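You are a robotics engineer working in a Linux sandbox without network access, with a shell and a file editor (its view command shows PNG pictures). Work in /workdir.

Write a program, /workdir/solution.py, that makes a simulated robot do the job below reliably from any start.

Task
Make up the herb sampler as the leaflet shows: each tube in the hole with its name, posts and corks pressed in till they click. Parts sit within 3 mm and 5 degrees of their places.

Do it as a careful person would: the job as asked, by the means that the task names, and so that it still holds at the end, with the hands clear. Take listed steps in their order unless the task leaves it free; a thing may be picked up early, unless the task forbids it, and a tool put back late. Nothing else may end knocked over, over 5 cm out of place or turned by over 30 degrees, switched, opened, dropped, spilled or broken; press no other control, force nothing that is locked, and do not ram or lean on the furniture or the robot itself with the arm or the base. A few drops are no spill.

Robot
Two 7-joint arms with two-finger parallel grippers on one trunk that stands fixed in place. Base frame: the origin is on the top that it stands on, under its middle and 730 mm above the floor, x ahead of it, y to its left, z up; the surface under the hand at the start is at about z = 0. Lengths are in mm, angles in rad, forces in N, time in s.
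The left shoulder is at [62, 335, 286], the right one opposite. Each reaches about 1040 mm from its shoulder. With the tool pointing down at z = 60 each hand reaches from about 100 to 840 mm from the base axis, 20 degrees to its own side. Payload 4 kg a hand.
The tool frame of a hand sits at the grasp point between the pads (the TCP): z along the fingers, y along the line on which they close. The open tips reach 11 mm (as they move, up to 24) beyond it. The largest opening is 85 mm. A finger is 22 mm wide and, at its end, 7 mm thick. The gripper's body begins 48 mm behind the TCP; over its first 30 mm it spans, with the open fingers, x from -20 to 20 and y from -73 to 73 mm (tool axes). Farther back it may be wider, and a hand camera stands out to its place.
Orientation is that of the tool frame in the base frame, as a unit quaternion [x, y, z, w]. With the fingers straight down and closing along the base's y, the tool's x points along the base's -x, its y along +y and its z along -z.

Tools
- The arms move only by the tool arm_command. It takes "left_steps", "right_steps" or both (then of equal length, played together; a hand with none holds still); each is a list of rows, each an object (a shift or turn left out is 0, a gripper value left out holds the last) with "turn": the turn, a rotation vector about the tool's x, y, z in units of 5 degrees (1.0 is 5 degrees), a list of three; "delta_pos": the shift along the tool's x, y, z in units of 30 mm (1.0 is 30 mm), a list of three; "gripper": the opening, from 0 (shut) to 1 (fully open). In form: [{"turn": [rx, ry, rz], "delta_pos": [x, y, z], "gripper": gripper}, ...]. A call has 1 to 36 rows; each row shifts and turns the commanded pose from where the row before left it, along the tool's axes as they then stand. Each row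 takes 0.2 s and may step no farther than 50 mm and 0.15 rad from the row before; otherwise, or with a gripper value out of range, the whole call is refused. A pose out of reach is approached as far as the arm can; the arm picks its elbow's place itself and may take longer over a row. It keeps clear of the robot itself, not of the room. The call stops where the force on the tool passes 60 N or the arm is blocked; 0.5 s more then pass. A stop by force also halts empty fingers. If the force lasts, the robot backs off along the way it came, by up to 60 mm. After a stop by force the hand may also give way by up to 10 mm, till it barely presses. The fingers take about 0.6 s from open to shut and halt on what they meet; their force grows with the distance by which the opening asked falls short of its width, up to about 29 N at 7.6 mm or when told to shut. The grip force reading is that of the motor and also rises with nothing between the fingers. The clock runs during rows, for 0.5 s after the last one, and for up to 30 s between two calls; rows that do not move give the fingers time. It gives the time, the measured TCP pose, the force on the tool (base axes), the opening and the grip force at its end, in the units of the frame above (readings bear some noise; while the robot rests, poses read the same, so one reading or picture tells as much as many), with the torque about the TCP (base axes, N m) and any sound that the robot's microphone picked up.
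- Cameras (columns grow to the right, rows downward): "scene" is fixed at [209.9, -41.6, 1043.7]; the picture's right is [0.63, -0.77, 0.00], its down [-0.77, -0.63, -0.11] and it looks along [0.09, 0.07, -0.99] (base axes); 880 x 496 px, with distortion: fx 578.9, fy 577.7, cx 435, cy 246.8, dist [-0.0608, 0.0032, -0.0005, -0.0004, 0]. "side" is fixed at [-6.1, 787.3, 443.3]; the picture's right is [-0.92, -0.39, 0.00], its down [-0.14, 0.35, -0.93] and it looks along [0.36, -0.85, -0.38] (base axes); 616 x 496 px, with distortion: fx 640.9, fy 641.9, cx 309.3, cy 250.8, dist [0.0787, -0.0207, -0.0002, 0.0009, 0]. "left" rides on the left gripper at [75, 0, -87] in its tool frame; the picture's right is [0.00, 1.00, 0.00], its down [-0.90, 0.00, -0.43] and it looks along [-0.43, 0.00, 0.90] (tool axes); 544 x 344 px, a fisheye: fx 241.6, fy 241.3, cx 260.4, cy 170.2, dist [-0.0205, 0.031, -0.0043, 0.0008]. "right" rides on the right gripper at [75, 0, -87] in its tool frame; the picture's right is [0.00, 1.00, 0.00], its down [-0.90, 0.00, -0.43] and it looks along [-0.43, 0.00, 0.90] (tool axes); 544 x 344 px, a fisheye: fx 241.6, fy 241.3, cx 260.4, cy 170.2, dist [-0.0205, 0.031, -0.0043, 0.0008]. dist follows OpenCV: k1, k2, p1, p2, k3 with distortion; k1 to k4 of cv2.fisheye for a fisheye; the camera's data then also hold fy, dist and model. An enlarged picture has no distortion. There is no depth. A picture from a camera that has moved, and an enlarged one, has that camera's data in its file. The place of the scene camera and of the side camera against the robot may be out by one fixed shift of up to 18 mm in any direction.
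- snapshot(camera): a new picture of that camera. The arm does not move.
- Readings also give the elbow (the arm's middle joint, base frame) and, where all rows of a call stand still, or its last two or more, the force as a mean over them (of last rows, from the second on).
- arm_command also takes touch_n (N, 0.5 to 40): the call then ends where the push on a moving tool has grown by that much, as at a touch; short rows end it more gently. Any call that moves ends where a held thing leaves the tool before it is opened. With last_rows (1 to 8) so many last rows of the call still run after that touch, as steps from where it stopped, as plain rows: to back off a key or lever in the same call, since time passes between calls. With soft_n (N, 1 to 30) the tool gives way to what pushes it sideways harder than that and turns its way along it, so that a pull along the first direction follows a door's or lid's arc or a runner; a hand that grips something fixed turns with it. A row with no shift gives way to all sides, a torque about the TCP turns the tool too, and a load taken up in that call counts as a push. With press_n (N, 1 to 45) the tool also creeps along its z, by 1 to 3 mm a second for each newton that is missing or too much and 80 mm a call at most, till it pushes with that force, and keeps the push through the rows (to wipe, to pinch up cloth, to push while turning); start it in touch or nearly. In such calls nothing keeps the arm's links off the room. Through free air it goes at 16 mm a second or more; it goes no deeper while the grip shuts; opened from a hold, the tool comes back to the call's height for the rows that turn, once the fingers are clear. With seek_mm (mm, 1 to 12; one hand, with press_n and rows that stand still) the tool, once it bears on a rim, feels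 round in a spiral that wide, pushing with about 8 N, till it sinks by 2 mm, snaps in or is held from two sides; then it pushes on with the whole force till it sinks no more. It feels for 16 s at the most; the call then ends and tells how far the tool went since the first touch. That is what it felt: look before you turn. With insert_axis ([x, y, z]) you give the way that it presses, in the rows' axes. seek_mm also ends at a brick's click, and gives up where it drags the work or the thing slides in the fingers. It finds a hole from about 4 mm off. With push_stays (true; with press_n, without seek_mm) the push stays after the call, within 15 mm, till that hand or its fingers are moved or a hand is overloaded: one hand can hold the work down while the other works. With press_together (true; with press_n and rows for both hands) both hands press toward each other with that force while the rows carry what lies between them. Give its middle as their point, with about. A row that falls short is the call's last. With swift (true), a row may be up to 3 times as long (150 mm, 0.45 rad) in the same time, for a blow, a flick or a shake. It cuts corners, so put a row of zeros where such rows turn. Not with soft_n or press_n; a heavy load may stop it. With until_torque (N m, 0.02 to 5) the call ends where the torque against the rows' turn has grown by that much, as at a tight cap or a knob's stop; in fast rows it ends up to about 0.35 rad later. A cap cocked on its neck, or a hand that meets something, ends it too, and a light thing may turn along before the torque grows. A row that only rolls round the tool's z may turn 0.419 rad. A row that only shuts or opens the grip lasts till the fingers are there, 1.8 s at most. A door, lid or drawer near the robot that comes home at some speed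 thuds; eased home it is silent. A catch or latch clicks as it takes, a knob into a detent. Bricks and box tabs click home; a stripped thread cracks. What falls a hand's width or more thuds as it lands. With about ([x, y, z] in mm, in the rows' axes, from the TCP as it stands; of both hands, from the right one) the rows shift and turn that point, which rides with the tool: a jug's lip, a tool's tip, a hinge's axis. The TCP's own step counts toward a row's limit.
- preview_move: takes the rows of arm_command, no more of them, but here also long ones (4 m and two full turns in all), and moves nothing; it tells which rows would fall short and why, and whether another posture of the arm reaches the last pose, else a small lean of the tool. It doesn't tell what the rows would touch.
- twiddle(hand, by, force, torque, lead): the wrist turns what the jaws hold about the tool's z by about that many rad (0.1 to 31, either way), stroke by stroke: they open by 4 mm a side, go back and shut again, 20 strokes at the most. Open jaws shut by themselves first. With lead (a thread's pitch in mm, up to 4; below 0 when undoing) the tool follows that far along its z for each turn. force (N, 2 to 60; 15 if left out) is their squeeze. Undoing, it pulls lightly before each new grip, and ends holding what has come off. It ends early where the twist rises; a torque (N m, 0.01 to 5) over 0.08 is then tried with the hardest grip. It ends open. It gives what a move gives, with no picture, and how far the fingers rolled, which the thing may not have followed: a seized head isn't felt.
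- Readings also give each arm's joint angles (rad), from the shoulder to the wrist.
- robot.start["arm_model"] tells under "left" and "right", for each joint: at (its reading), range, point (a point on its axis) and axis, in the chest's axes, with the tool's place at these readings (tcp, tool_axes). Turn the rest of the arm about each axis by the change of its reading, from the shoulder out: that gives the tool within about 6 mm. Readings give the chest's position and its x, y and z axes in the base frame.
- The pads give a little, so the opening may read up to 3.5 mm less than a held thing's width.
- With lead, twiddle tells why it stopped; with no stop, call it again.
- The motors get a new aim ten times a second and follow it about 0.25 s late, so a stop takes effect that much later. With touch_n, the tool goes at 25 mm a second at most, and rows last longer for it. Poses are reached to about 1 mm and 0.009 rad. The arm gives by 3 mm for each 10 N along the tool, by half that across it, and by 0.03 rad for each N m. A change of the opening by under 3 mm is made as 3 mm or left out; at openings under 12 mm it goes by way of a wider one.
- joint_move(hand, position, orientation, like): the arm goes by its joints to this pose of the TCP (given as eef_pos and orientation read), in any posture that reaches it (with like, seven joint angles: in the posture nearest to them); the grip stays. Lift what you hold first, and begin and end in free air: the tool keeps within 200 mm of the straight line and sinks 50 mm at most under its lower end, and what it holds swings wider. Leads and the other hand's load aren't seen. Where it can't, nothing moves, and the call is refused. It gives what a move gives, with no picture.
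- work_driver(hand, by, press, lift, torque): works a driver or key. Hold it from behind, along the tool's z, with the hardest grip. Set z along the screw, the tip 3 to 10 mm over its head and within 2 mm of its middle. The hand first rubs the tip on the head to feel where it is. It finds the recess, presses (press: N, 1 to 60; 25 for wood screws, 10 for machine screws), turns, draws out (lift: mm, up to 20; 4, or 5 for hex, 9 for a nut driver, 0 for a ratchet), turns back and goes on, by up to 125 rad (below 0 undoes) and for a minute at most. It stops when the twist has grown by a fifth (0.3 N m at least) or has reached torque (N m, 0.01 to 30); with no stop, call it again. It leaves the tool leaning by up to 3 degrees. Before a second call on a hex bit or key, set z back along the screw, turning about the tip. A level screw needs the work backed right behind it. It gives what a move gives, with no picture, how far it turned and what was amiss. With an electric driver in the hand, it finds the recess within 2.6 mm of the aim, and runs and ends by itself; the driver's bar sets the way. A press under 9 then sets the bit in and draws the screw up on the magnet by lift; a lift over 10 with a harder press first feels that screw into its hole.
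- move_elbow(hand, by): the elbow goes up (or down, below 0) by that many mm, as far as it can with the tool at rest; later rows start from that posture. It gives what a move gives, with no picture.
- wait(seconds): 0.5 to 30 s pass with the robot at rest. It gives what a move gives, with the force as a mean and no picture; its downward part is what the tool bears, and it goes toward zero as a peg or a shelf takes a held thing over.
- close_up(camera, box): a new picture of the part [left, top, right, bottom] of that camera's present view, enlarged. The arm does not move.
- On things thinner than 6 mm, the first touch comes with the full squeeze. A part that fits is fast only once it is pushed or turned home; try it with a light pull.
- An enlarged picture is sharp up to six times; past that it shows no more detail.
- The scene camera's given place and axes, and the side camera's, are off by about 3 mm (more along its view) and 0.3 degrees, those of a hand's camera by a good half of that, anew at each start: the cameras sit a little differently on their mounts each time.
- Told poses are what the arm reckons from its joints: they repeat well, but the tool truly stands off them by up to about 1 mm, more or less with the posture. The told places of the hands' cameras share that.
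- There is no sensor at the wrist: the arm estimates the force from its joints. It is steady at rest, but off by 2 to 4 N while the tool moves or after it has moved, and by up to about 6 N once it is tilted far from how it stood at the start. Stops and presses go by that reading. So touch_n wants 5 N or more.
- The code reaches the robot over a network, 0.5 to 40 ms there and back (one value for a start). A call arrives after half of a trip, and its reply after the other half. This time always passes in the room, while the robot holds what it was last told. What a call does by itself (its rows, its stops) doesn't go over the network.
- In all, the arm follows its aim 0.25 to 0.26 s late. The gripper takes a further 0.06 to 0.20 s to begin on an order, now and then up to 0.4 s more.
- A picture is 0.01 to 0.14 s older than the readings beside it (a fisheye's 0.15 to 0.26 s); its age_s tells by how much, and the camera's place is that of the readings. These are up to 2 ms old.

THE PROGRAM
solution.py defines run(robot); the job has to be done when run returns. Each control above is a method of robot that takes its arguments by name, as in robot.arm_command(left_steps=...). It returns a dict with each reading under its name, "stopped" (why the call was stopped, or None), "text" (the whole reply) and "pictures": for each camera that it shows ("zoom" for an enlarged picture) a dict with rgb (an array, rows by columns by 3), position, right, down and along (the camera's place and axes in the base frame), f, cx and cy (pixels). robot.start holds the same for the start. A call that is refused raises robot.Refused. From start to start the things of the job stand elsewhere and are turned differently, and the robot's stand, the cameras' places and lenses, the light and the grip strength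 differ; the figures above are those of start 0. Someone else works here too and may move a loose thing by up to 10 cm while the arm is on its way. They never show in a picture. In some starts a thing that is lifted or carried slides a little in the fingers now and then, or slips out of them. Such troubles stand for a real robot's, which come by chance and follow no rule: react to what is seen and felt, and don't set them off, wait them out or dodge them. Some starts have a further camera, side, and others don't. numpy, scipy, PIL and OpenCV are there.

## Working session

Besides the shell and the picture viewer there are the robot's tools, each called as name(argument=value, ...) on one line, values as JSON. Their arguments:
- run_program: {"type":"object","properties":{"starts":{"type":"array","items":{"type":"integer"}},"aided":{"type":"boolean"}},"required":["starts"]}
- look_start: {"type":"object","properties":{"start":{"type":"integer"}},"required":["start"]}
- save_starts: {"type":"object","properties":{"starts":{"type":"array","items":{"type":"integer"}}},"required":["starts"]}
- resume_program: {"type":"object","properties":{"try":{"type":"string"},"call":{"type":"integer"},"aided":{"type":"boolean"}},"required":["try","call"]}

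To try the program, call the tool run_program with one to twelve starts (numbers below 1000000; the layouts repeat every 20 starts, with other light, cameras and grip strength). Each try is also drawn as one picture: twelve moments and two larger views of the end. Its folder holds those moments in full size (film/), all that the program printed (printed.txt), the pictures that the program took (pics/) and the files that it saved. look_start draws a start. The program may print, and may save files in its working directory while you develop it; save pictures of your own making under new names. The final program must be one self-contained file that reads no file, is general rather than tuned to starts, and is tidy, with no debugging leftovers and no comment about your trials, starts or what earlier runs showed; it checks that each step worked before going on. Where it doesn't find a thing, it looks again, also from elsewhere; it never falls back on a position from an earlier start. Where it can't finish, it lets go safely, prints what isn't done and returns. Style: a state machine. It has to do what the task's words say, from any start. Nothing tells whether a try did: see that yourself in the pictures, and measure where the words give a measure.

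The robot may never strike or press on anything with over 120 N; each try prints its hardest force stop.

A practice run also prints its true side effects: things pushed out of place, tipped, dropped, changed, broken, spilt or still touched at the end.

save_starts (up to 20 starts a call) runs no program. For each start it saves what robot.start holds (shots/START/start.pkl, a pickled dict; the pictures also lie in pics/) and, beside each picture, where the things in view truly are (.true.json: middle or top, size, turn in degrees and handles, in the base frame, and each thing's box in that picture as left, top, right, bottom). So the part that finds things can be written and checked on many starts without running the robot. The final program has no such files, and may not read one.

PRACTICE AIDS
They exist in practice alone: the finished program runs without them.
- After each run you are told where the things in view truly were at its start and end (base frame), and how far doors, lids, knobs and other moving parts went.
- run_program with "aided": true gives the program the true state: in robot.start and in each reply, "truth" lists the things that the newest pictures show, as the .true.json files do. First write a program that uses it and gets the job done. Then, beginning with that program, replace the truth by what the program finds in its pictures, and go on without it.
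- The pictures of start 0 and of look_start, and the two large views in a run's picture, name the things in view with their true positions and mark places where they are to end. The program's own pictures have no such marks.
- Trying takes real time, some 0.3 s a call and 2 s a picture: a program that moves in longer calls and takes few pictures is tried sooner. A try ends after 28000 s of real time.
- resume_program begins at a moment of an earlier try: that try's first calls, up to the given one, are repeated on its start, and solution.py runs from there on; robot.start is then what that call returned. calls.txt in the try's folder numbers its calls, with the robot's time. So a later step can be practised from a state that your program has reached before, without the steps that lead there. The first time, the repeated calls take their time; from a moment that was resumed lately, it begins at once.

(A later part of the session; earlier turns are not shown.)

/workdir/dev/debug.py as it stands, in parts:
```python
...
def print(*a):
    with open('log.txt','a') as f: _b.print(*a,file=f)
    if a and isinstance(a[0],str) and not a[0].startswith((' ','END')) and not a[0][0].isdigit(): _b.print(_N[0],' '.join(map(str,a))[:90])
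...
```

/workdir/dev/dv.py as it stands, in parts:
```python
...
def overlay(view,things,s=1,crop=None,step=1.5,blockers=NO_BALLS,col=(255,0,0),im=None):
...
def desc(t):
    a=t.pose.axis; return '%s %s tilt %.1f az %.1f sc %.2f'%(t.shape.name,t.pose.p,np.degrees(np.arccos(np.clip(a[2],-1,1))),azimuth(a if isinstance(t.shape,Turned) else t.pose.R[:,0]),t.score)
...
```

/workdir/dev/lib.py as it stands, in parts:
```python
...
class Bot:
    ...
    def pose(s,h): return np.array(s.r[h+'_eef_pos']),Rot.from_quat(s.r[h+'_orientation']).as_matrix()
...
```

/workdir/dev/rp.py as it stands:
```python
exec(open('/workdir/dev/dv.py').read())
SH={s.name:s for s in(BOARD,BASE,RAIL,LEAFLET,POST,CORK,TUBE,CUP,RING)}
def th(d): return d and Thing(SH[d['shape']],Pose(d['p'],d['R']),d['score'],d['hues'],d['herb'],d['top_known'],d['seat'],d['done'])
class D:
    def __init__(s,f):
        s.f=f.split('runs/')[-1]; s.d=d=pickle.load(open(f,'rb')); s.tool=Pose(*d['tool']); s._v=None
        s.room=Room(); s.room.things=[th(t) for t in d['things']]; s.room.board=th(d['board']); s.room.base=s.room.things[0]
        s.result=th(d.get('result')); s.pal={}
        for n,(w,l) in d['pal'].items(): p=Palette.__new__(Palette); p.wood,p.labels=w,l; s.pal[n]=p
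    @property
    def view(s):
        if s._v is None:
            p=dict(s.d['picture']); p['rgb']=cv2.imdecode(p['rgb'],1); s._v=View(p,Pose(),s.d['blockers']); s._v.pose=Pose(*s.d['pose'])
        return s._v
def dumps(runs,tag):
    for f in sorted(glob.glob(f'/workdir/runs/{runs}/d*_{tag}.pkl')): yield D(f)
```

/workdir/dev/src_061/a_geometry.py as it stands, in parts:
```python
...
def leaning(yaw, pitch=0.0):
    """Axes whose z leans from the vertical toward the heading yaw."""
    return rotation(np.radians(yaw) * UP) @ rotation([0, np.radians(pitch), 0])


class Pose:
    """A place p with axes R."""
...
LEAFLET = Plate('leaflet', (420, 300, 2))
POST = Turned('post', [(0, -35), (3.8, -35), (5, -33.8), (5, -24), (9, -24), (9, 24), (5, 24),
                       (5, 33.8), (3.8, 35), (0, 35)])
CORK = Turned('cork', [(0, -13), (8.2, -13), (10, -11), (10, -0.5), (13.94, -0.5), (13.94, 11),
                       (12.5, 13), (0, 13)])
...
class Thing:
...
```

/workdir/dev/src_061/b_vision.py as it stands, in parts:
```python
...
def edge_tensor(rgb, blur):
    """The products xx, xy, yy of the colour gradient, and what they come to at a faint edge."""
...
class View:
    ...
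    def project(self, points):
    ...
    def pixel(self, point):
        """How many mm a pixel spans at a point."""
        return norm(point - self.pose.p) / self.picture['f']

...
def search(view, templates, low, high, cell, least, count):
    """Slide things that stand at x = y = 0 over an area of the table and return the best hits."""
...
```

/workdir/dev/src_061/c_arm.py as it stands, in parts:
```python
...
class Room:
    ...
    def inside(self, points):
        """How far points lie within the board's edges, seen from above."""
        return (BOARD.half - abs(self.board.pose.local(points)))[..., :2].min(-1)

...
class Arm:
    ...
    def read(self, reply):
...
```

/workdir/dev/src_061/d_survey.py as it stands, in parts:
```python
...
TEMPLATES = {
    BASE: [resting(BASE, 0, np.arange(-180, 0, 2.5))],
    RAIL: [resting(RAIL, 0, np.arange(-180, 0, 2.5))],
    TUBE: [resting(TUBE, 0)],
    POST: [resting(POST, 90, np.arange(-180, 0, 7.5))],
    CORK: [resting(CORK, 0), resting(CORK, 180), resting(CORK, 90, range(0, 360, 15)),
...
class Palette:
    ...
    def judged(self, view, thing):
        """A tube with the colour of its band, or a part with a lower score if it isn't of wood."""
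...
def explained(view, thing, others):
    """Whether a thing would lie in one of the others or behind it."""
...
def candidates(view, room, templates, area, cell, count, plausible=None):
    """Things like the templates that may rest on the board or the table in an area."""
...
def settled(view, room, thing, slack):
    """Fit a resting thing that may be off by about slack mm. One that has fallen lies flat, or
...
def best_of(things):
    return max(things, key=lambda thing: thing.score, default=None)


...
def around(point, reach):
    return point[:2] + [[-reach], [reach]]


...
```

```bash
cd /workdir && ls runs/062_start911 | grep -v '^pics' | head -150 | tr '\n' ' '; echo; grep -v '^      ' runs/062_start911/log.txt | head -150
```

```text
arms.txt calls.txt d001_stock.pkl d002_seen.pkl d003_stock.pkl d004_seen.pkl d005_stock.pkl d006_seen.pkl d007_stock.pkl d008_stock.pkl d009_stock.pkl d010_stock.pkl d011_stock.pkl d012_stock.pkl d013_stock.pkl d014_stock.pkl d015_stock.pkl d016_stock.pkl d017_stock.pkl d018_stock.pkl d019_stock.pkl d020_stock.pkl d021_stock.pkl d022_stock.pkl d023_stock.pkl d024_stock.pkl d025_stock.pkl d026_stock.pkl d027_stock.pkl d028_seen.pkl d029_load.pkl d031_seen.pkl d033_load.pkl d034_seen.pkl d035_load.pkl d037_seat.pkl d038_stock.pkl d039_seen.pkl d040_stock.pkl d041_seen.pkl d042_stock.pkl d043_seen.pkl d044_stock.pkl d045_seen.pkl d046_stock.pkl d047_seen.pkl d048_stock.pkl d049_seen.pkl d050_stock.pkl d051_seen.pkl d052_stock.pkl d053_seen.pkl d054_stock.pkl d055_seen.pkl d056_stock.pkl d057_seen.pkl d058_stock.pkl d059_seen.pkl d060_stock.pkl d061_seen.pkl d062_stock.pkl d063_seen.pkl d064_stock.pkl d065_seen.pkl d066_stock.pkl d067_seen.pkl d068_stock.pkl d069_seen.pkl d070_stock.pkl d071_seen.pkl d072_stock.pkl d073_seen.pkl d074_stock.pkl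 d075_seen.pkl d076_stock.pkl d077_seen.pkl d078_stock.pkl d079_seen.pkl d080_stock.pkl d081_seen.pkl d082_stock.pkl d083_seen.pkl d084_stock.pkl d085_seen.pkl d086_stock.pkl d087_seen.pkl d088_stock.pkl d089_seen.pkl d090_stock.pkl d091_seen.pkl d092_stock.pkl d093_seen.pkl d094_stock.pkl d095_seen.pkl d096_stock.pkl d097_seen.pkl d098_stock.pkl d099_seen.pkl d100_stock.pkl d101_seen.pkl d102_stock.pkl d103_seen.pkl d104_stock.pkl d105_seen.pkl d106_stock.pkl d107_seen.pkl d108_stock.pkl d109_seen.pkl d110_stock.pkl d111_seen.pkl d112_stock.pkl d113_seen.pkl d114_stock.pkl d115_seen.pkl d116_stock.pkl d117_seen.pkl d118_stock.pkl d119_seen.pkl d120_stock.pkl d121_seen.pkl d122_stock.pkl d123_seen.pkl d124_stock.pkl d125_seen.pkl d126_stock.pkl d127_seen.pkl d128_stock.pkl d129_seen.pkl d130_stock.pkl d131_seen.pkl d132_stock.pkl d133_seen.pkl d134_stock.pkl d135_seen.pkl d136_stock.pkl d137_seen.pkl d138_stock.pkl d139_seen.pkl d140_stock.pkl d141_seen.pkl d142_stock.pkl d143_seen.pkl d144_stock.pkl d145_seen.pkl d146_stock.pkl d147_seen.pkl d148_stock.pkl d149_seen.pkl d150_stock.pkl d151_seen.pkl 
0 t0 c0 SET_UP
8 t8 c2 SURVEY
    rail [428.6  21.1  16.2] tilt 0.0 az -81 sc 0.87 
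    tube [271.3 261.6  67.5] tilt 0.0 az 0 sc 0.63 [38.  4. 38. 38. 21.]
    tube [271.5 141.8  67.5] tilt 0.0 az 0 sc 0.59 [16.  9.  9. 16.  0.]
    tube [271.3 201.5  67.6] tilt 0.0 az 0 sc 0.57 [26. 26. 26. 17. 26.]
    tube [341.2 201.8  67.6] tilt 0.0 az 0 sc 0.57 [31. 31.  3. 31. 14.]
    tube [341.4 142.   67.5] tilt 0.0 az 0 sc 0.56 [11. 21. 21. 21. 21.]
    cork [ 391.  -387.9   22.9] tilt 0.0 az 0 sc 0.71 
    cork [ 330.9 -392.    22.9] tilt 0.0 az 0 sc 0.67 
    cork [ 391.  -316.    22.9] tilt 0.0 az 0 sc 0.65 
    post [ 297.5 -338.3   18.8] tilt 90.0 az -114 sc 0.61 
    cork [ 279.5 -250.8   22.9] tilt 0.0 az 0 sc 0.58 
    cork [ 479.  -169.6   13.3] tilt 68.0 az -2 sc 0.53 
    post [450.5 226.3  19. ] tilt 90.0 az -90 sc 0.47 
21 t8 c9 CALIBRATE
    fix [array([ 2.22, -0.02, -4.51]), array([ 0.88, -0.32,  0.58])] base [270.3 -60.6  21. ] tilt 0.0 az -90 sc 0.89 board [331.2 -61.4   5. ] tilt 0.0 az 90 sc 0.71
64 t66 c10 CHOOSE
    plan 3.1 left [439.3 205.5  36.9] (-90,45) open 32 post [439.2 223.   19. ] tilt 90.0 az -90 sc 0.47 herb None
64 t66 c11 APPROACH
    seen post [439.9 232.8  17. ] tilt 90.0 az -90 sc 0.37 moved [ 0.6  9.8 -2.1] 
approach: the post is not where it was
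76 t82 c11 RECOVER
78 t85 c11 SURVEY
    rail [417.3  17.9  16.2] tilt 0.0 az -81 sc 0.87 
    tube [260.  258.3  67.5] tilt 0.0 az 0 sc 0.63 [38.  4. 38. 38. 20.]
    tube [260.2 138.5  67.5] tilt 0.0 az 0 sc 0.58 [16. 10.  9. 16.  0.]
    tube [330.  198.5  67.6] tilt 0.0 az 0 sc 0.58 [31. 31.  2. 31. 15.]
    tube [260.1 198.2  67.6] tilt 0.0 az 0 sc 0.57 [26. 26. 26. 18. 26.]
    tube [330.2 138.7  67.5] tilt 0.0 az 0 sc 0.57 [12. 21. 21. 21. 21.]
    cork [ 379.7 -391.2   22.9] tilt 0.0 az 0 sc 0.71 
    cork [ 319.6 -395.3   22.9] tilt 0.0 az 0 sc 0.66 
    cork [ 379.7 -319.2   22.9] tilt 0.0 az 0 sc 0.64 
    post [ 286.2 -341.6   18.8] tilt 90.0 az -114 sc 0.62 
    cork [ 269.1 -256.6   23. ] tilt 0.0 az 0 sc 0.58 
    cork [ 467.7 -172.8   13.3] tilt 68.0 az -2 sc 0.53 
    post [439.2 244.4  19. ] tilt 90.0 az -90 sc 0.46 
95 t90 c17 CALIBRATE
    fix [array([ 2.22, -0.02, -4.51]), array([ 0.88, -0.32,  0.58])] base [271.1 -61.4  21. ] tilt 0.0 az -90 sc 0.89 board [331.2 -61.4   5. ] tilt 0.0 az 90 sc 0.71
95 t90 c17 CHOOSE
    plan 3.1 left [439.2 228.4  37.9] (-90,38) open 32 post [439.2 244.4  19. ] tilt 90.0 az -90 sc 0.46 herb None
95 t90 c18 APPROACH
    seen post [440.  257.9  17.4] tilt 90.0 az -90 sc 0.38 moved [ 0.8 13.4 -1.6] 
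approach: the post is not where it was
100 t104 c19 RECOVER
102 t107 c19 SURVEY
    rail [417.3  17.9  16.2] tilt 0.0 az -81 sc 0.87 
    tube [260.  258.3  67.5] tilt 0.0 az 0 sc 0.63 [38.  4. 38. 38. 20.]
    tube [330.  198.5  67.6] tilt 0.0 az 0 sc 0.59 [31. 31.  3. 31. 14.]
    tube [260.  198.2  67.6] tilt 0.0 az 0 sc 0.58 [26. 26. 26. 17. 26.]
    tube [260.2 138.6  67.5] tilt 0.0 az 0 sc 0.57 [16. 10.  9. 16.  0.]
    tube [330.2 138.7  67.5] tilt 0.0 az 0 sc 0.56 [12. 21. 21. 21. 21.]
    cork [ 379.7 -391.2   22.9] tilt 0.0 az 0 sc 0.71 
    cork [ 379.7 -319.2   22.9] tilt 0.0 az 0 sc 0.65 
    cork [ 319.6 -395.2   22.9] tilt 0.0 az 0 sc 0.65 
    post [ 286.2 -341.6   18.9] tilt 90.0 az -114 sc 0.62 
    cork [ 268.3 -254.1   22.9] tilt 0.0 az 0 sc 0.60 
    cork [ 467.7 -172.8   13.3] tilt 68.0 az -2 sc 0.52 
    post [439.3 263.1  19. ] tilt 90.0 az -90 sc 0.47 
118 t111 c25 CALIBRATE
    fix [array([ 2.22, -0.02, -4.51]), array([ 0.88, -0.32,  0.58])] base [271.1 -61.4  21. ] tilt 0.0 az -90 sc 0.89 board [331.2 -61.4   5. ] tilt 0.0 az 90 sc 0.71
118 t111 c25 CHOOSE
    plan 3.1 left [439.2 247.1  37.9] (-90,38) open 32 post [439.3 263.1  19. ] tilt 90.0 az -90 sc 0.47 herb None
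118 t111 c26 APPROACH
    seen post [440.1 246.4  16.4] tilt 90.0 az -90 sc 0.37 moved [  0.8 -16.6  -2.7] 
approach: the post is not where it was
123 t124 c27 RECOVER
125 t126 c27 SURVEY
    rail [417.3  17.9  16.2] tilt 0.0 az -81 sc 0.87 
    tube [260.  258.3  67.5] tilt 0.0 az 0 sc 0.63 [38.  5. 38. 38. 20.]
    tube [260.2 138.6  67.5] tilt 0.0 az 0 sc 0.59 [16.  9.  9. 16.  1.]
    tube [330.  198.5  67.6] tilt 0.0 az 0 sc 0.58 [31. 31.  2. 31. 15.]
    tube [260.1 198.2  67.6] tilt 0.0 az 0 sc 0.57 [26. 26. 26. 15. 26.]
    tube [330.2 138.7  67.5] tilt 0.0 az 0 sc 0.56 [13. 21. 21. 21. 21.]
    cork [ 379.7 -391.2   22.9] tilt 0.0 az 0 sc 0.71 
    cork [ 319.6 -395.2   22.9] tilt 0.0 az 0 sc 0.66 
    cork [ 379.7 -319.2   22.9] tilt 0.0 az 0 sc 0.65 
    post [ 286.2 -341.6   18.8] tilt 90.0 az -114 sc 0.62 
    cork [ 269.1 -256.7   23.1] tilt 0.0 az 0 sc 0.58 
    cork [ 467.7 -172.8   13.3] tilt 68.0 az -2 sc 0.53 
141 t130 c33 CALIBRATE
    fix [array([ 2.22, -0.02, -4.51]), array([ 0.88, -0.32,  0.58])] base [271.1 -61.4  21. ] tilt 0.0 az -90 sc 0.89 board [331.2 -61.4   5. ] tilt 0.0 az 90 sc 0.71
141 t130 c33 CHOOSE
141 t130 c33 INSPECT
141 t130 c33 CHOOSE
141 t130 c33 SEARCH
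    rail [417.3  17.9  16.2] tilt 0.0 az -81 sc 0.87 
    tube [260.  258.3  67.5] tilt 0.0 az 0 sc 0.63 [38.  5. 38. 38. 20.]
    tube [260.2 138.6  67.5] tilt 0.0 az 0 sc 0.59 [16.  9.  9. 16.  1.]
    tube [330.  198.5  67.6] tilt 0.0 az 0 sc 0.58 [31. 31.  2. 31. 15.]
    tube [260.1 198.2  67.6] tilt 0.0 az 0 sc 0.57 [26. 26. 26. 15. 26.]
    tube [330.2 138.7  67.5] tilt 0.0 az 0 sc 0.56 [13. 21. 21. 21. 21.]
    cork [ 379.7 -391.2   22.9] tilt 0.0 az 0 sc 0.71 
    cork [ 319.6 -395.2   22.9] tilt 0.0 az 0 sc 0.66 
    cork [ 379.7 -319.2   22.9] tilt 0.0 az 0 sc 0.65 
    post [ 286.2 -341.6   18.8] tilt 90.0 az -114 sc 0.62 
    cork [ 269.1 -256.7   23.1] tilt 0.0 az 0 sc 0.58 
    cork [ 467.7 -172.8   13.3] tilt 68.0 az -2 sc 0.53 
    rail [417.3  17.9  16.2] tilt 0.0 az -81 sc 0.87 
    tube [260.  258.3  67.5] tilt 0.0 az 0 sc 0.63 [38.  5. 38. 38. 20.]
    tube [260.2 138.6  67.5] tilt 0.0 az 0 sc 0.59 [16.  9.  9. 16.  1.]
    tube [330.  198.5  67.6] tilt 0.0 az 0 sc 0.58 [31. 31.  2. 31. 15.]
    tube [260.1 198.2  67.6] tilt 0.0 az 0 sc 0.57 [26. 26. 26. 15. 26.]
    tube [330.2 138.7  67.5] tilt 0.0 az 0 sc 0.56 [13. 21. 21. 21. 21.]
    cork [ 379.7 -391.2   22.9] tilt 0.0 az 0 sc 0.71 
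    cork [ 319.6 -395.2   22.9] tilt 0.0 az 0 sc 0.66 
    cork [ 379.7 -319.2   22.9] tilt 0.0 az 0 sc 0.65 
    post [ 286.2 -341.6   18.8] tilt 90.0 az -114 sc 0.62 
    cork [ 269.1 -256.7   23.1] tilt 0.0 az 0 sc 0.58 
    cork [ 467.7 -172.8   13.3] tilt 68.0 az -2 sc 0.53 
    rail [417.3  17.9  16.2] tilt 0.0 az -81 sc 0.87 
    tube [260.  258.3  67.5] tilt 0.0 az 0 sc 0.63 [38.  5. 38. 38. 20.]
    tube [260.2 138.6  67.5] tilt 0.0 az 0 sc 0.59 [16.  9.  9. 16.  1.]
    tube [330.  198.5  67.6] tilt 0.0 az 0 sc 0.58 [31. 31.  2. 31. 15.]
    tube [260.1 198.2  67.6] tilt 0.0 az 0 sc 0.57 [26. 26. 26. 15. 26.]
    tube [330.2 138.7  67.5] tilt 0.0 az 0 sc 0.56 [13. 21. 21. 21. 21.]
    cork [ 379.7 -391.2   22.9] tilt 0.0 az 0 sc 0.71 
    cork [ 319.6 -395.2   22.9] tilt 0.0 az 0 sc 0.66 
    cork [ 379.7 -319.2   22.9] tilt 0.0 az 0 sc 0.65 
    post [ 286.2 -341.6   18.8] tilt 90.0 az -114 sc 0.62 
    cork [ 269.1 -256.7   23.1] tilt 0.0 az 0 sc 0.58 
    cork [ 467.7 -172.8   13.3] tilt 68.0 az -2 sc 0.53 
    rail [417.3  17.9  16.2] tilt 0.0 az -81 sc 0.87 
    tube [260.  258.3  67.5] tilt 0.0 az 0 sc 0.63 [38.  5. 38. 38. 20.]
    tube [260.2 138.6  67.5] tilt 0.0 az 0 sc 0.59 [16.  9.  9. 16.  1.]
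    tube [330.  198.5  67.6] tilt 0.0 az 0 sc 0.58 [31. 31.  2. 31. 15.]
    tube [260.1 198.2  67.6] tilt 0.0 az 0 sc 0.57 [26. 26. 26. 15. 26.]
    tube [330.2 138.7  67.5] tilt 0.0 az 0 sc 0.56 [13. 21. 21. 21. 21.]
    cork [ 379.7 -391.2   22.9] tilt 0.0 az 0 sc 0.71 
    cork [ 319.6 -395.2   22.9] tilt 0.0 az 0 sc 0.66 
    cork [ 379.7 -319.2   22.9] tilt 0.0 az 0 sc 0.65 
    post [ 286.2 -341.6   18.8] tilt 90.0 az -114 sc 0.62 
    cork [ 269.1 -256.7   23.1] tilt 0.0 az 0 sc 0.58 
    cork [ 467.7 -172.8   13.3] tilt 68.0 az -2 sc 0.53 
    rail [417.3  17.9  16.2] tilt 0.0 az -81 sc 0.87 
    tube [260.  258.3  67.5] tilt 0.0 az 0 sc 0.63 [38.  5. 38. 38. 20.]
    tube [260.2 138.6  67.5] tilt 0.0 az 0 sc 0.59 [16.  9.  9. 16.  1.]
    tube [330.  198.5  67.6] tilt 0.0 az 0 sc 0.58 [31. 31.  2. 31. 15.]
    tube [260.1 198.2  67.6] tilt 0.0 az 0 sc 0.57 [26. 26. 26. 15. 26.]
    tube [330.2 138.7  67.5] tilt 0.0 az 0 sc 0.56 [13. 21. 21. 21. 21.]
    cork [ 379.7 -391.2   22.9] tilt 0.0 az 0 sc 0.71 
    cork [ 319.6 -395.2   22.9] tilt 0.0 az 0 sc 0.66 
    cork [ 379.7 -319.2   22.9] tilt 0.0 az 0 sc 0.65 
    post [ 286.2 -341.6   18.8] tilt 90.0 az -114 sc 0.62 
    cork [ 269.1 -256.7   23.1] tilt 0.0 az 0 sc 0.58 
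    cork [ 467.7 -172.8   13.3] tilt 68.0 az -2 sc 0.53 
    rail [417.3  17.9  16.2] tilt 0.0 az -81 sc 0.87 
    tube [260.  258.3  67.5] tilt 0.0 az 0 sc 0.63 [38.  5. 38. 38. 20.]
    tube [260.2 138.6  67.5] tilt 0.0 az 0 sc 0.59 [16.  9.  9. 16.  1.]
    tube [330.  198.5  67.6] tilt 0.0 az 0 sc 0.58 [31. 31.  2. 31. 15.]
```

```bash
cd /workdir && cat > /tmp/t1.py <<'E'
exec(open('/workdir/dev/rp.py').read())
ims=[]
for n in ('d001','d021','d022'):
    d=D(f'/workdir/runs/062_start911/{n}_stock.pkl'); v=d.view
    cam,area=d.d['args']
    print(n,cam,area.tolist(),d.d['call'])
    room=d.room
    P=np.array([478.,-266,9]) if n=='d001' else np.array([470.,-268,9])
    ar=around(P,40)
    hits=search(v,TEMPLATES[POST][0],*ar,1.2,0.2,6)
    print(' hits',[h.pose.p for h in hits])
    c=candidates(v,room,TEMPLATES[POST],ar,1.2,4)
    for t in c:
        j=d.pal[cam].judged(v,t)
        print('  ',desc(t),'judged %.2f'%j.score,'expl',[o.shape.name for o in room.things if explained(v,t,[o])], 'inside %.1f'%room.inside(t.pose.p))
    print('  things',[desc(t) for t in room.things if t.shape in (CORK,POST,LEAFLET)])
    b=best_of(c)
    im=overlay(v,[b],s=3,crop=70); im0=overlay(v,[b],s=3,crop=70,step=1000)
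    ims+= [cv2.resize(im0,(450,450)),cv2.resize(im,(450,450))]
cv2.imwrite('/workdir/pics/a.png',np.vstack([np.hstack(ims[0::2]),np.hstack(ims[1::2])]))
E
python3 /tmp/t1.py; grep -n "def rivals" -A12 src/*.py; grep -n "def inside" -A10 src/*.py
```

```text
d001 scene [[90.0, -620.0], [620.0, 560.0]] 21
 hits [array([ 482.4, -264. ,   19. ]), array([ 483.6, -253.2,   19. ]), array([ 476.4, -272.4,   19. ]), array([ 471.6, -252. ,   19. ]), array([ 516. , -260.4,   19. ]), array([ 470.4, -232.8,   19. ])]
   post [ 484.02 -265.49    8.86] tilt 90.0 az -113.5 sc 0.41 judged 0.39 expl [] inside -21.0
   post [ 485.27 -255.      9.01] tilt 90.0 az -105.0 sc 0.32 judged 0.32 expl [] inside -22.2
   post [ 480.04 -274.19    8.98] tilt 90.0 az -121.3 sc 0.29 judged 0.29 expl [] inside -16.9
   post [ 472.63 -254.16    8.97] tilt 90.0 az -89.7 sc 0.29 judged 0.29 expl [] inside -9.6
  things ['leaflet [581.2 -57.5 132. ] tilt 62.0 az 90.1 sc 0.69', 'cork [ 390.96 -387.92   22.89] tilt 0.0 az 0.0 sc 0.71', 'cork [ 330.85 -391.97   22.89] tilt 0.0 az 0.0 sc 0.67', 'cork [ 390.97 -315.97   22.92] tilt 0.0 az 0.0 sc 0.65', 'post [ 297.49 -338.32   18.84] tilt 90.0 az -114.3 sc 0.61', 'cork [ 279.53 -250.76   22.91] tilt 0.0 az 0.0 sc 0.58', 'cork [ 478.99 -169.55   13.27] tilt 68.0 az -2.4 sc 0.53', 'post [450.5  226.27  19.02] tilt 90.0 az -90.0 sc 0.47']
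d021 right [[325.3013545271174, -456.83703199072306], [595.3013545271174, -186.83703199072306]] 220
 hits [array([ 472. , -270.8,   19. ]), array([ 461.2, -268.4,   19. ]), array([ 475.6, -258.8,   19. ]), array([ 461.2, -257.6,   19. ]), array([ 508. , -269.6,   19. ]), array([ 460., -230.,   19.])]
   post [ 474.13 -268.99    9.07] tilt 90.0 az -109.4 sc 0.45 judged 0.45 expl ['cork'] inside -23.6
   post [ 458.02 -264.87    9.02] tilt 90.0 az -90.2 sc 0.40 judged 0.40 expl ['cork'] inside -7.5
   post [ 478.88 -256.46    9.04] tilt 90.0 az -109.6 sc 0.35 judged 0.35 expl ['cork'] inside -28.3
   post [ 461.56 -252.8     8.99] tilt 90.0 az -88.5 sc 0.33 judged 0.33 expl ['cork'] inside -11.0
  things ['leaflet [569.95 -60.77 132.  ] tilt 62.0 az 90.1 sc 0.69', 'cork [ 379.72 -391.19   22.87] tilt 0.0 az 0.0 sc 0.71', 'cork [ 319.64 -395.23   22.87] tilt 0.0 az 0.0 sc 0.66', 'cork [ 379.74 -319.24   22.91] tilt 0.0 az 0.0 sc 0.65', 'post [ 286.2  -341.59   18.84] tilt 90.0 az -114.2 sc 0.62', 'cork [ 269.1  -256.73   23.07] tilt 0.0 az 0.0 sc 0.58', 'cork [ 463.63 -274.25   14.03] tilt 90.0 az -21.6 sc 0.59']
d022 right [[445.3005596440445, -457.27380573725816], [715.3005596440445, -187.27380573725816]] 227
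 hits [array([ 475.6, -270.8,   19. ]), array([ 464.8, -268.4,   19. ]), array([ 472. , -280.4,   19. ]), array([ 464.8, -257.6,   19. ]), array([ 466. , -232.4,   19. ]), array([ 503.2, -240.8,   19. ])]
   post [ 472.59 -267.82    8.82] tilt 90.0 az -110.5 sc 0.60 judged 0.60 expl ['cork'] inside -22.1
   post [ 459.01 -264.86    9.06] tilt 90.0 az -91.6 sc 0.39 judged 0.39 expl ['cork'] inside -8.5
   post [ 468.97 -277.96    9.05] tilt 90.0 az -109.1 sc 0.44 judged 0.44 expl ['cork'] inside -18.5
   post [ 462.5  -256.34    8.97] tilt 90.0 az -77.6 sc 0.24 judged 0.24 expl ['cork'] inside -12.0
  things ['leaflet [569.95 -60.77 132.  ] tilt 62.0 az 90.1 sc 0.69', 'cork [ 379.72 -391.19   22.87] tilt 0.0 az 0.0 sc 0.71', 'cork [ 319.64 -395.23   22.87] tilt 0.0 az 0.0 sc 0.66', 'cork [ 379.74 -319.24   22.91] tilt 0.0 az 0.0 sc 0.65', 'post [ 286.2  -341.59   18.84] tilt 90.0 az -114.2 sc 0.62', 'cork [ 269.1  -256.73   23.07] tilt 0.0 az 0.0 sc 0.58', 'cork [ 463.63 -274.25   14.03] tilt 90.0 az -21.6 sc 0.59']
src/c_arm.py:163:    def rivals(self, shape):
src/c_arm.py-164-        """The things in whose place a part of a shape can't be."""
src/c_arm.py-165-        return [thing for thing in self.things
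src/c_arm.py-166-                if (shape, thing.shape) not in ((TUBE, CUP), (RAIL, POST))]
src/c_arm.py-167-
src/c_arm.py-168-    def rack(self):
src/c_arm.py-169-        return [self.base] + [thing for thing in self.things if thing.seat is not None]
src/c_arm.py-170-
src/c_arm.py-171-    def move_rack(self, pose):
src/c_arm.py-172-        level = Pose([*pose.p[:2], self.base.pose.p[2]], leaning(azimuth(pose.R[:, 0])))
src/c_arm.py-173-        for thing in self.rack()[1:]:
src/c_arm.py-174-            thing.pose = level @ self.base.pose.inverse() @ thing.pose
src/c_arm.py-175-        self.base.pose = level
src/c_arm.py:189:    def inside(self, points):
src/c_arm.py-190-        """How far points lie within the board's edges, seen from above."""
src/c_arm.py-191-        return (BOARD.half - abs(self.board.pose.local(points)))[..., :2].min(-1)
src/c_arm.py-192-
src/c_arm.py-193-    def clearance(self, balls, skip=()):
src/c_arm.py-194-        """The least gap between each set of balls and the loose things, 40 mm at most."""
src/c_arm.py-195-        centres, radii = balls[..., :3], balls[..., 3]
src/c_arm.py-196-        gaps = np.full(radii.shape, 40.0)
src/c_arm.py-197-        for thing in self.things:
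src/c_arm.py-198-            if thing not in skip:
src/c_arm.py-199-                near = norm(centres - thing.pose.p) - radii < thing.shape.size + 40
```

View /workdir/pics/a.png

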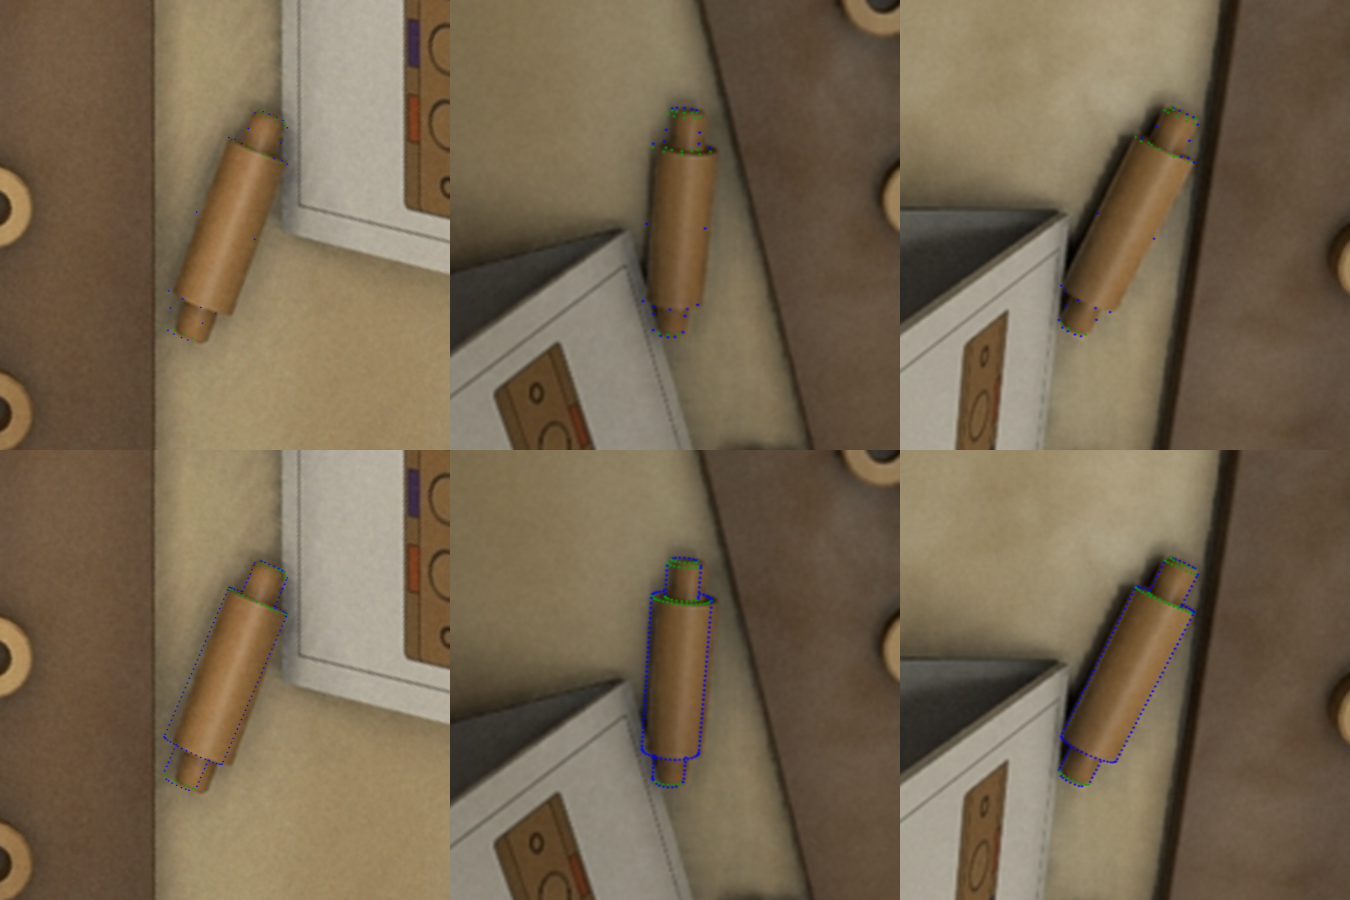

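```bash
cd /workdir && cat > /tmp/t2.py <<'E'
exec(open('/workdir/dev/rp.py').read())
ims=[]
for n in ('d001','d003','d005','d021','d022'):
    d=D(f'/workdir/runs/062_start911/{n}_stock.pkl'); v=d.view
    cam,area=d.d['args']
    room=d.room
    P=np.array([484.,-265,9]) if n=='d001' else np.array([473.,-268,9])
    hits=search(v,TEMPLATES[POST][0],*around(P,10),1.2,0.2,1)
    print(n,'hit',desc(hits[0]))
    res=[]
    for dx in (-2,0,2):
      for az in (-116,-113,-110,-107):
        t=Thing(POST,Pose(P+[dx,0,0],leaning(az,90)),top_known=False)
        res.append(settled(v,room,t,1.0))
    res.sort(key=lambda t:-t.score)
    for t in res[:4]: print('   ',desc(t))
    b=res[0]
    ims+=[cv2.resize(overlay(v,[b],s=3,crop=55),(400,400))]
    T=edge_tensor(v.rgb,1.1); s=np.sqrt((T[...,0]+T[...,2])/T[...,3]); 
    g=np.clip(s*100,0,255).astype(np.uint8); u=v.project(b.pose.p); r=55/v.pixel(b.pose.p)
    ims+=[cv2.cvtColor(cv2.resize(cv2.getRectSubPix(g,(int(2*r),int(2*r)),(float(u[0]),float(u[1]))),(400,400)),cv2.COLOR_GRAY2BGR)]
ims=[ims[i] for i in (0,1,6,7,8,9)]
cv2.imwrite('/workdir/pics/a.png',np.vstack([np.hstack(ims[0::2]),np.hstack(ims[1::2])]))
E
python3 /tmp/t2.py
```

```text
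d001 hit post [ 482.4 -264.2   19. ] tilt 90.0 az -112.5 sc 0.00
    post [ 483.46 -265.26    8.91] tilt 90.0 az -109.7 sc 0.42
    post [ 483.45 -265.25    8.91] tilt 90.0 az -109.6 sc 0.41
    post [ 483.4  -265.24    8.99] tilt 90.0 az -109.6 sc 0.41
    post [ 483.44 -265.24    8.91] tilt 90.0 az -109.5 sc 0.41
d003 hit post [ 471.4 -267.2   19. ] tilt 90.0 az -112.5 sc 0.00
    post [ 472.93 -268.88    8.9 ] tilt 90.0 az -112.7 sc 0.44
    post [ 472.94 -268.88    8.9 ] tilt 90.0 az -112.7 sc 0.44
    post [ 472.98 -268.88    8.82] tilt 90.0 az -112.6 sc 0.44
    post [ 472.98 -268.88    8.82] tilt 90.0 az -112.7 sc 0.44
d005 hit post [ 471.4 -267.2   19. ] tilt 90.0 az -112.5 sc 0.00
    post [ 472.04 -268.53    8.99] tilt 90.0 az -109.6 sc 0.42
    post [ 472.16 -268.58    8.91] tilt 90.0 az -109.8 sc 0.42
    post [ 472.14 -268.57    8.91] tilt 90.0 az -109.8 sc 0.42
    post [ 472.06 -268.54    8.99] tilt 90.0 az -109.7 sc 0.42
d021 hit post [ 472.6 -270.8   19. ] tilt 90.0 az -112.5 sc 0.00
    post [ 474.09 -269.      9.06] tilt 90.0 az -109.3 sc 0.45
    post [ 474.13 -268.93    9.04] tilt 90.0 az -109.4 sc 0.45
    post [ 474.11 -269.      9.05] tilt 90.0 az -109.2 sc 0.45
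    post [ 474.03 -269.01    9.07] tilt 90.0 az -109.3 sc 0.45
d022 hit post [ 476.2 -270.8   19. ] tilt 90.0 az -112.5 sc 0.00
    post [ 472.55 -267.81    8.75] tilt 90.0 az -110.5 sc 0.60
    post [ 472.65 -267.85    8.93] tilt 90.0 az -110.6 sc 0.60
    post [ 472.6  -267.83    8.84] tilt 90.0 az -110.5 sc 0.60
    post [ 472.6  -267.83    8.84] tilt 90.0 az -110.6 sc 0.60
```

View /workdir/pics/a.png

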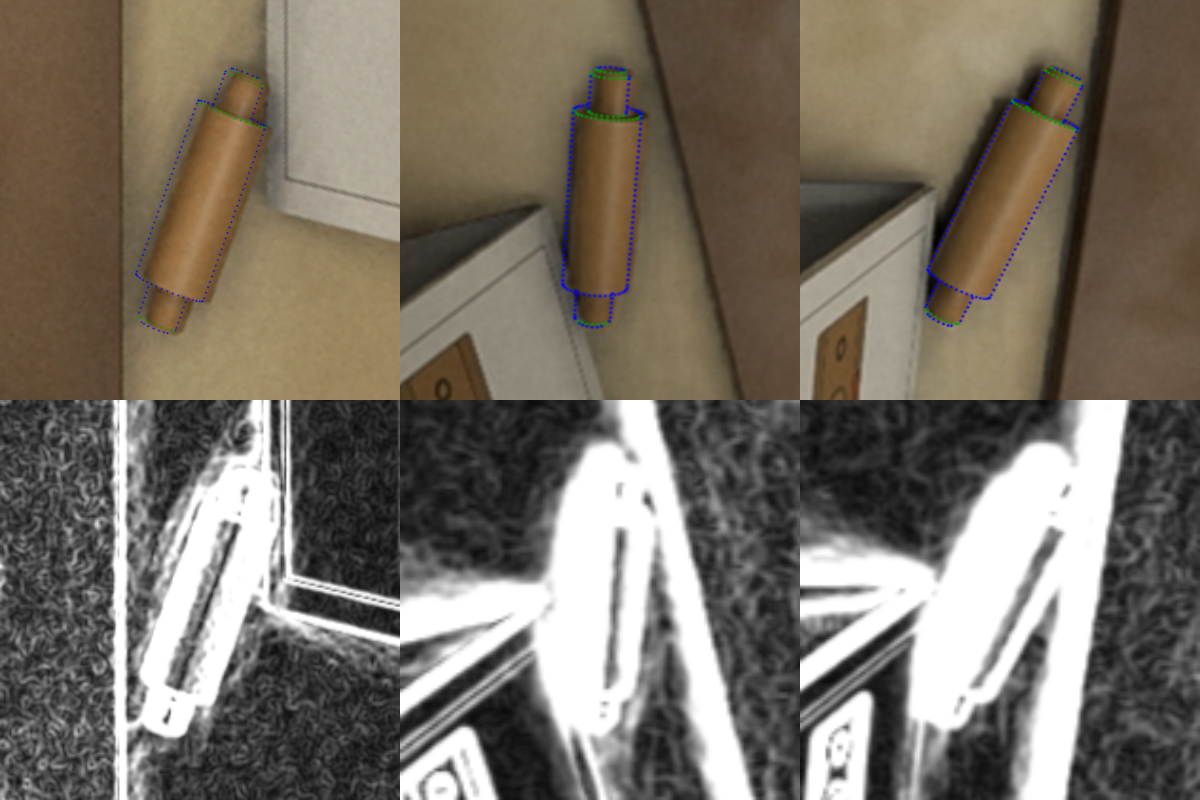

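```bash
cd /workdir && for r in runs/*; do n=$(ls $r 2>/dev/null | grep -c '_stock.pkl'); [ $n -gt 0 ] && echo -n "$(basename $r):$n "; done; echo; df -h /workdir | tail -1; sed -n 1,291p src/a_geometry.py | sed -n '95,291p'
```

```text
026_start100:2 027_start105:3 027_start106:1 027_start107:2 027_start108:7 028_start108:2 029_start103:5 029_start109:3 029_start110:1 029_start111:11 029_start112:1 029_start113:1 031_start111:1 031_start114:1 032_start115:1 032_start116:2 032_start117:2 032_start118:1 032_start119:5 033_start136:1 033_start201:2 033_start208:13 033_start213:2 034_start43:9 034_start54:4 035_start43:5 035_start54:51 035_start59:64 036_start300:1 036_start301:2 036_start302:1 036_start303:1 036_start304:1 036_start305:29 036_start306:1 036_start307:1 036_start310:1 037_start311:2 037_start312:4 037_start313:2 037_start314:2 037_start315:1 037_start316:2 037_start317:1 037_start318:1 037_start325:1 037_start329:1 038_start60:123 038_start61:3 038_start62:128 038_start63:20 038_start64:2 038_start66:12 038_start72:25 038_start77:3 039_start60:4 039_start62:4 039_start65:4 039_start66:3 039_start67:52 039_start68:2 042_start67:3 042_start68:4 044_start521:2 044_start565:2 044_start612:2 044_start633:15 047_start633:1 048_start633:1 049_start633:1 050_start16:10 050_start565:3 050_start67:10 050_start9:10 051_start521:43 051_start54:5 051_start612:5 051_start62:5 051_start66:63 051_start77:69 052_start66:92 052_start77:34 053_start565:7 053_start633:8 053_start66:8 053_start77:7 054_start805:2 054_start806:1 054_start808:1 054_start809:2 054_start812:1 054_start813:5 054_start816:10 054_start819:2 055_start821:2 055_start822:1 055_start825:2 055_start828:2 055_start831:14 055_start832:1 055_start833:1 055_start836:1 056_start823:1 056_start834:1 056_start838:1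 056_start839:2 057_start826:3 057_start830:1 059_start909:1 060_start927:11 060_start929:7 062_start911:163 062_start919:4 
/dev/vda        252G   21G   61G  26% /

def circle(centre, radius, step):
    """Points and tangents of a level circle."""
    angle = np.linspace(0, 2 * np.pi, 2 * max(5, round(np.pi * radius / step)), endpoint=False)
    out = np.c_[np.cos(angle), np.sin(angle), 0 * angle]
    return np.asarray(centre) + radius * out, np.c_[-out[:, 1], out[:, 0], out[:, 2]]


def line(a, b, step):
    a, b = np.asarray(a, float), np.asarray(b, float)
    count = max(1, round(norm(b - a) / step))
    return a + np.outer((np.arange(count) + 0.5) / count, b - a), np.tile(unit(b - a), (count, 1))


def edge_rows(points, tangents, weight):
    """Outline samples as rows of place, tangent and weight."""
    return np.c_[points, tangents, np.broadcast_to(weight, len(points))]


class Turned:
    """A solid of revolution: its profile of (radius, height) from bottom to top, and circles
    (radius, height) that show on its top."""

    def __init__(self, name, profile, marks=()):
        self.name, self.profile, self.marks = name, np.array(profile, float), marks
        self.radius, self.top = self.profile.max(0)
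        self.size = np.hypot(self.radius, self.top)
        self.sides = np.diff(self.profile, axis=0)
        self.normals = unit(self.sides[:, ::-1] * [1, -1])
        heights = np.linspace(-1, 1, 2 + int(self.top / 4)) * (self.top - 5)
        self.balls = np.c_[np.outer(heights, UP), self.radius_at(heights)]

    def height(self, pitch):
        """How high its middle is when it rests with its axis leaning by pitch."""
        return (self.profile @ [abs(np.sin(np.radians(pitch))), -np.cos(np.radians(pitch))]).max()

    def radius_at(self, z):
        return np.interp(z, self.profile[:, 1], self.profile[:, 0], left=-1, right=-1)

    def distance(self, points):
        r, z = np.hypot(points[..., 0], points[..., 1]), points[..., 2]
        offset = np.stack([r, z], -1)[..., None, :] - self.profile[:-1]
        share = np.clip((offset * self.sides).sum(-1) / (self.sides ** 2).sum(-1), 0, 1)
        gap = norm(offset - share[..., None] * self.sides).min(-1)
        return np.where(r < self.radius_at(z), -gap, gap)

    def flanks(self, eye, low, high, step):
        """The two lines along which the eye grazes the side between two profile points."""
        nr, nz = unit([high[1] - low[1], low[0] - high[0]])
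        cosine = (nr * low[0] + nz * (low[1] - eye[2])) / (nr * norm(eye[:2]) + 1e-9)
        for sign in (-1, 1) if abs(cosine) < 1 else ():
            out = heading(azimuth(eye) + sign * np.degrees(np.arccos(cosine)))
            yield line(low[0] * out + low[1] * UP, high[0] * out + high[1] * UP, step)

    def outline(self, eye, step):
        rows = [edge_rows(*circle(z * UP, r, step), 0.7) for r, z in self.marks]
        for k, (r, z) in enumerate(self.profile[1:-1]):
            points, tangents = circle(z * UP, r, step)
            sight = unit(eye - points)
            sight = np.c_[(sight[:, :2] * points[:, :2]).sum(1) / r, sight[:, 2]]
            below, above = (sight @ self.normals[k:k + 2].T > 0).T
            crease = 0.5 * (1 - self.normals[k] @ self.normals[k + 1])
            rows.append(edge_rows(points, tangents, (below ^ above) + crease * (below & above)))
        for low, high in zip(self.profile, self.profile[1:]):
            if high[1] - low[1] > 2:
                rows += [edge_rows(*flank, 1) for flank in self.flanks(eye, low, high, step)]
        rows = np.vstack(rows)
        rows = rows[rows[:, 6] > 0]
        rays = rows[:, :3] + np.geomspace(0.7, 2 * self.size, 14)[:, None, None] * unit(
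            eye - rows[:, :3])
        inside = np.hypot(rays[..., 0], rays[..., 1]) < self.radius_at(rays[..., 2]) - 0.1
        return rows[~inside.any(0)]


class Tube(Turned):
    """A glass tube; what shows best is its coloured band and the herbs in it."""
    BAND, BAND_RADIUS, HERBS, HERB_RADIUS = (17.0, 37.0), 12.7, 37.3, 10.8
    CORE = np.vstack([circle(z * UP, 6, 4)[0] for z in (-15, 0, 15, 25, 35)])

    def __init__(self):
        super().__init__('tube', [(0, -57.5), (12.5, -57.5), (12.5, 57.5), (0, 57.5)])

    def outline(self, eye, step):
        r, band, rows = self.radius, self.BAND_RADIUS, []
        for radius, z, weight, all_round in (
                (band, self.BAND[0], 1, False), (band, self.BAND[1], 1, False),
                (self.HERB_RADIUS, self.HERBS, 1, eye[2] > self.HERBS),
                (r, self.top, 0.4, True), (r, -self.top, 0.3, False)):
            points, tangents = circle(z * UP, radius, step)
            front = ((eye - points)[:, :2] * points[:, :2]).sum(1) > 0
            rows.append(edge_rows(points, tangents, weight)[front | all_round])
        levels = (-self.top, *self.BAND, self.top)
        for low, high, radius, weight in zip(levels, levels[1:], (r, band, r), (0.4, 1, 0.4)):
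            rows += [edge_rows(*flank, weight)
                     for flank in self.flanks(eye, (radius, low), (radius, high), step)]
        return np.vstack(rows)

    def colour_spots(self, eye):
        """Places on the band that face the eye."""
        return np.array([self.radius * heading(azimuth(eye) + turn) + z * UP
                         for turn in range(-50, 51, 10)
                         for z in np.linspace(self.BAND[0] + 3, self.BAND[1] - 3, 5)])


class Plate:
    """A flat box, with circles (x, y, height over the top, radius) that show on it."""

    def __init__(self, name, size, marks=(), corner=0.0):
        self.name, self.half, self.marks, self.corner = name, np.array(size) / 2, marks, corner
        self.radius, self.top, self.size = self.half[1], self.half[2], norm(self.half)
        ball = max(self.top, self.radius / 5)
        spread = [np.linspace(ball - h, h - ball, 1 + int(h / ball)) for h in self.half[:2]]
        self.balls = np.array([(x, y, 0, ball) for x, y in itertools.product(*spread)])

    def height(self, pitch):
        return self.half @ abs(leaning(0, pitch)[2])

    def distance(self, points):
        out = np.abs(points) - self.half
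        return norm(np.maximum(out, 0)) + np.minimum(out.max(-1), 0)

    def outline(self, eye, step):
        top = np.copysign(self.top, eye[2]) * UP
        rows = [edge_rows(*circle(top + place, r, min(step, r / 2)), 1) for *place, r in self.marks]
        for k, sign in itertools.product((0, 1), (-1, 1)):
            middle = sign * self.half[k] * np.eye(3)[k]
            reach = (self.half[1 - k] - self.corner) * np.eye(3)[1 - k]
            points, tangents = line(middle - reach, middle + reach, 1.5 * step)
            shows = sign * eye[k] - self.half[k] > 0.1 * abs(eye[2])
            rows.append(edge_rows(points + top, tangents, 0.5 if shows else 1))
            if shows:
                rows.append(edge_rows(points - top, tangents, 0.5))
        return np.vstack(rows)


TUBE_HOLES = (-84, -42, 0, 42, 84)
POST_HOLES = (-118, 118)
LABEL_ROW = -24
CUP_PLACES = ((200, 0), (260, 0), (200, 70), (260, 70), (320, 70))
RING_PLACES = ((-200, -70), (-260, -70))
BOARD = Plate('board', (720, 240, 10), [(*place, 28, 19.5) for place in CUP_PLACES] +
              [(*place, 10, r) for place in RING_PLACES for r in (5.75, 11.5)])
BASE = Plate('base', (270, 64, 22),
             [(x, 0, 0, 13.3) for x in TUBE_HOLES] + [(x, 0, 0, 5.2) for x in POST_HOLES], 4)
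RAIL = Plate('rail', (270, 42, 12),
             [(x, 0, 0, 13.3) for x in TUBE_HOLES] + [(x, 0, 0, 5.7) for x in POST_HOLES], 4)
LEAFLET = Plate('leaflet', (420, 300, 2))
POST = Turned('post', [(0, -35), (3.8, -35), (5, -33.8), (5, -24), (9, -24), (9, 24), (5, 24),
                       (5, 33.8), (3.8, 35), (0, 35)])
CORK = Turned('cork', [(0, -13), (8.2, -13), (10, -11), (10, -0.5), (13.94, -0.5), (13.94, 11),
                       (12.5, 13), (0, 13)])
TUBE = Tube()
CUP = Turned('cup', [(0, -14), (19.5, -14), (19.5, 14), (0, 14)], [(13.5, 14)])
RING = Turned('ring', [(0, -5), (11.5, -5), (11.5, 5), (0, 5)], [(5.75, 5)])
BOARD_TOP = 2 * BOARD.top

# The parts in the leaflet's order, with their middles (x, z) in the axes of the base.
SEATS = {POST: [(x, 35.0) for x in POST_HOLES], RAIL: [(0, 65.0)],
         TUBE: [(x, 57.0) for x in TUBE_HOLES], CORK: [(x, 115.5) for x in TUBE_HOLES]}


@dataclass(eq=False)
class Thing:
    shape: object
    pose: Pose
    score: float = 0.0          # how well its outline matched when last seen
    hues: object = 0.0          # of a tube: how much its colour speaks against each label
    herb: int = None            # of a tube: the number of the label that it belongs to
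    top_known: bool = True      # of a post: whether its axis is known to point to its top
    seat: int = None            # the number of the place in the rack where it is
    done: bool = False
    former: tuple = ()          # the poses from which it has been taken up

    def at(self, pose):
        return replace(self, pose=pose)

    @property
    def lengthwise(self):
        return self.pose.R[:, 0] if self.shape is RAIL else self.pose.axis

    @property
    def is_fallen(self):
        return self.shape in (TUBE, RAIL) and self.pose.axis[2] < 0.999

    def is_end_on(self, eye):
        """Whether it has fallen and is seen from its end, where a tube is just a round thing."""
        return self.is_fallen and abs(unit(eye - self.pose.p) @ self.lengthwise) > 0.94

    def distance(self, points):
        return self.shape.distance(self.pose.local(points))

    def balls(self):
        return np.c_[self.pose.world(self.shape.balls[:, :3]), self.shape.balls[:, 3]]

    def outline(self, eye, step):
        rows = self.shape.outline(self.pose.local(eye), step)
        return self.pose.world(rows[:, :3]), rows[:, 3:6] @ self.pose.R.T, rows[:, 6]
```

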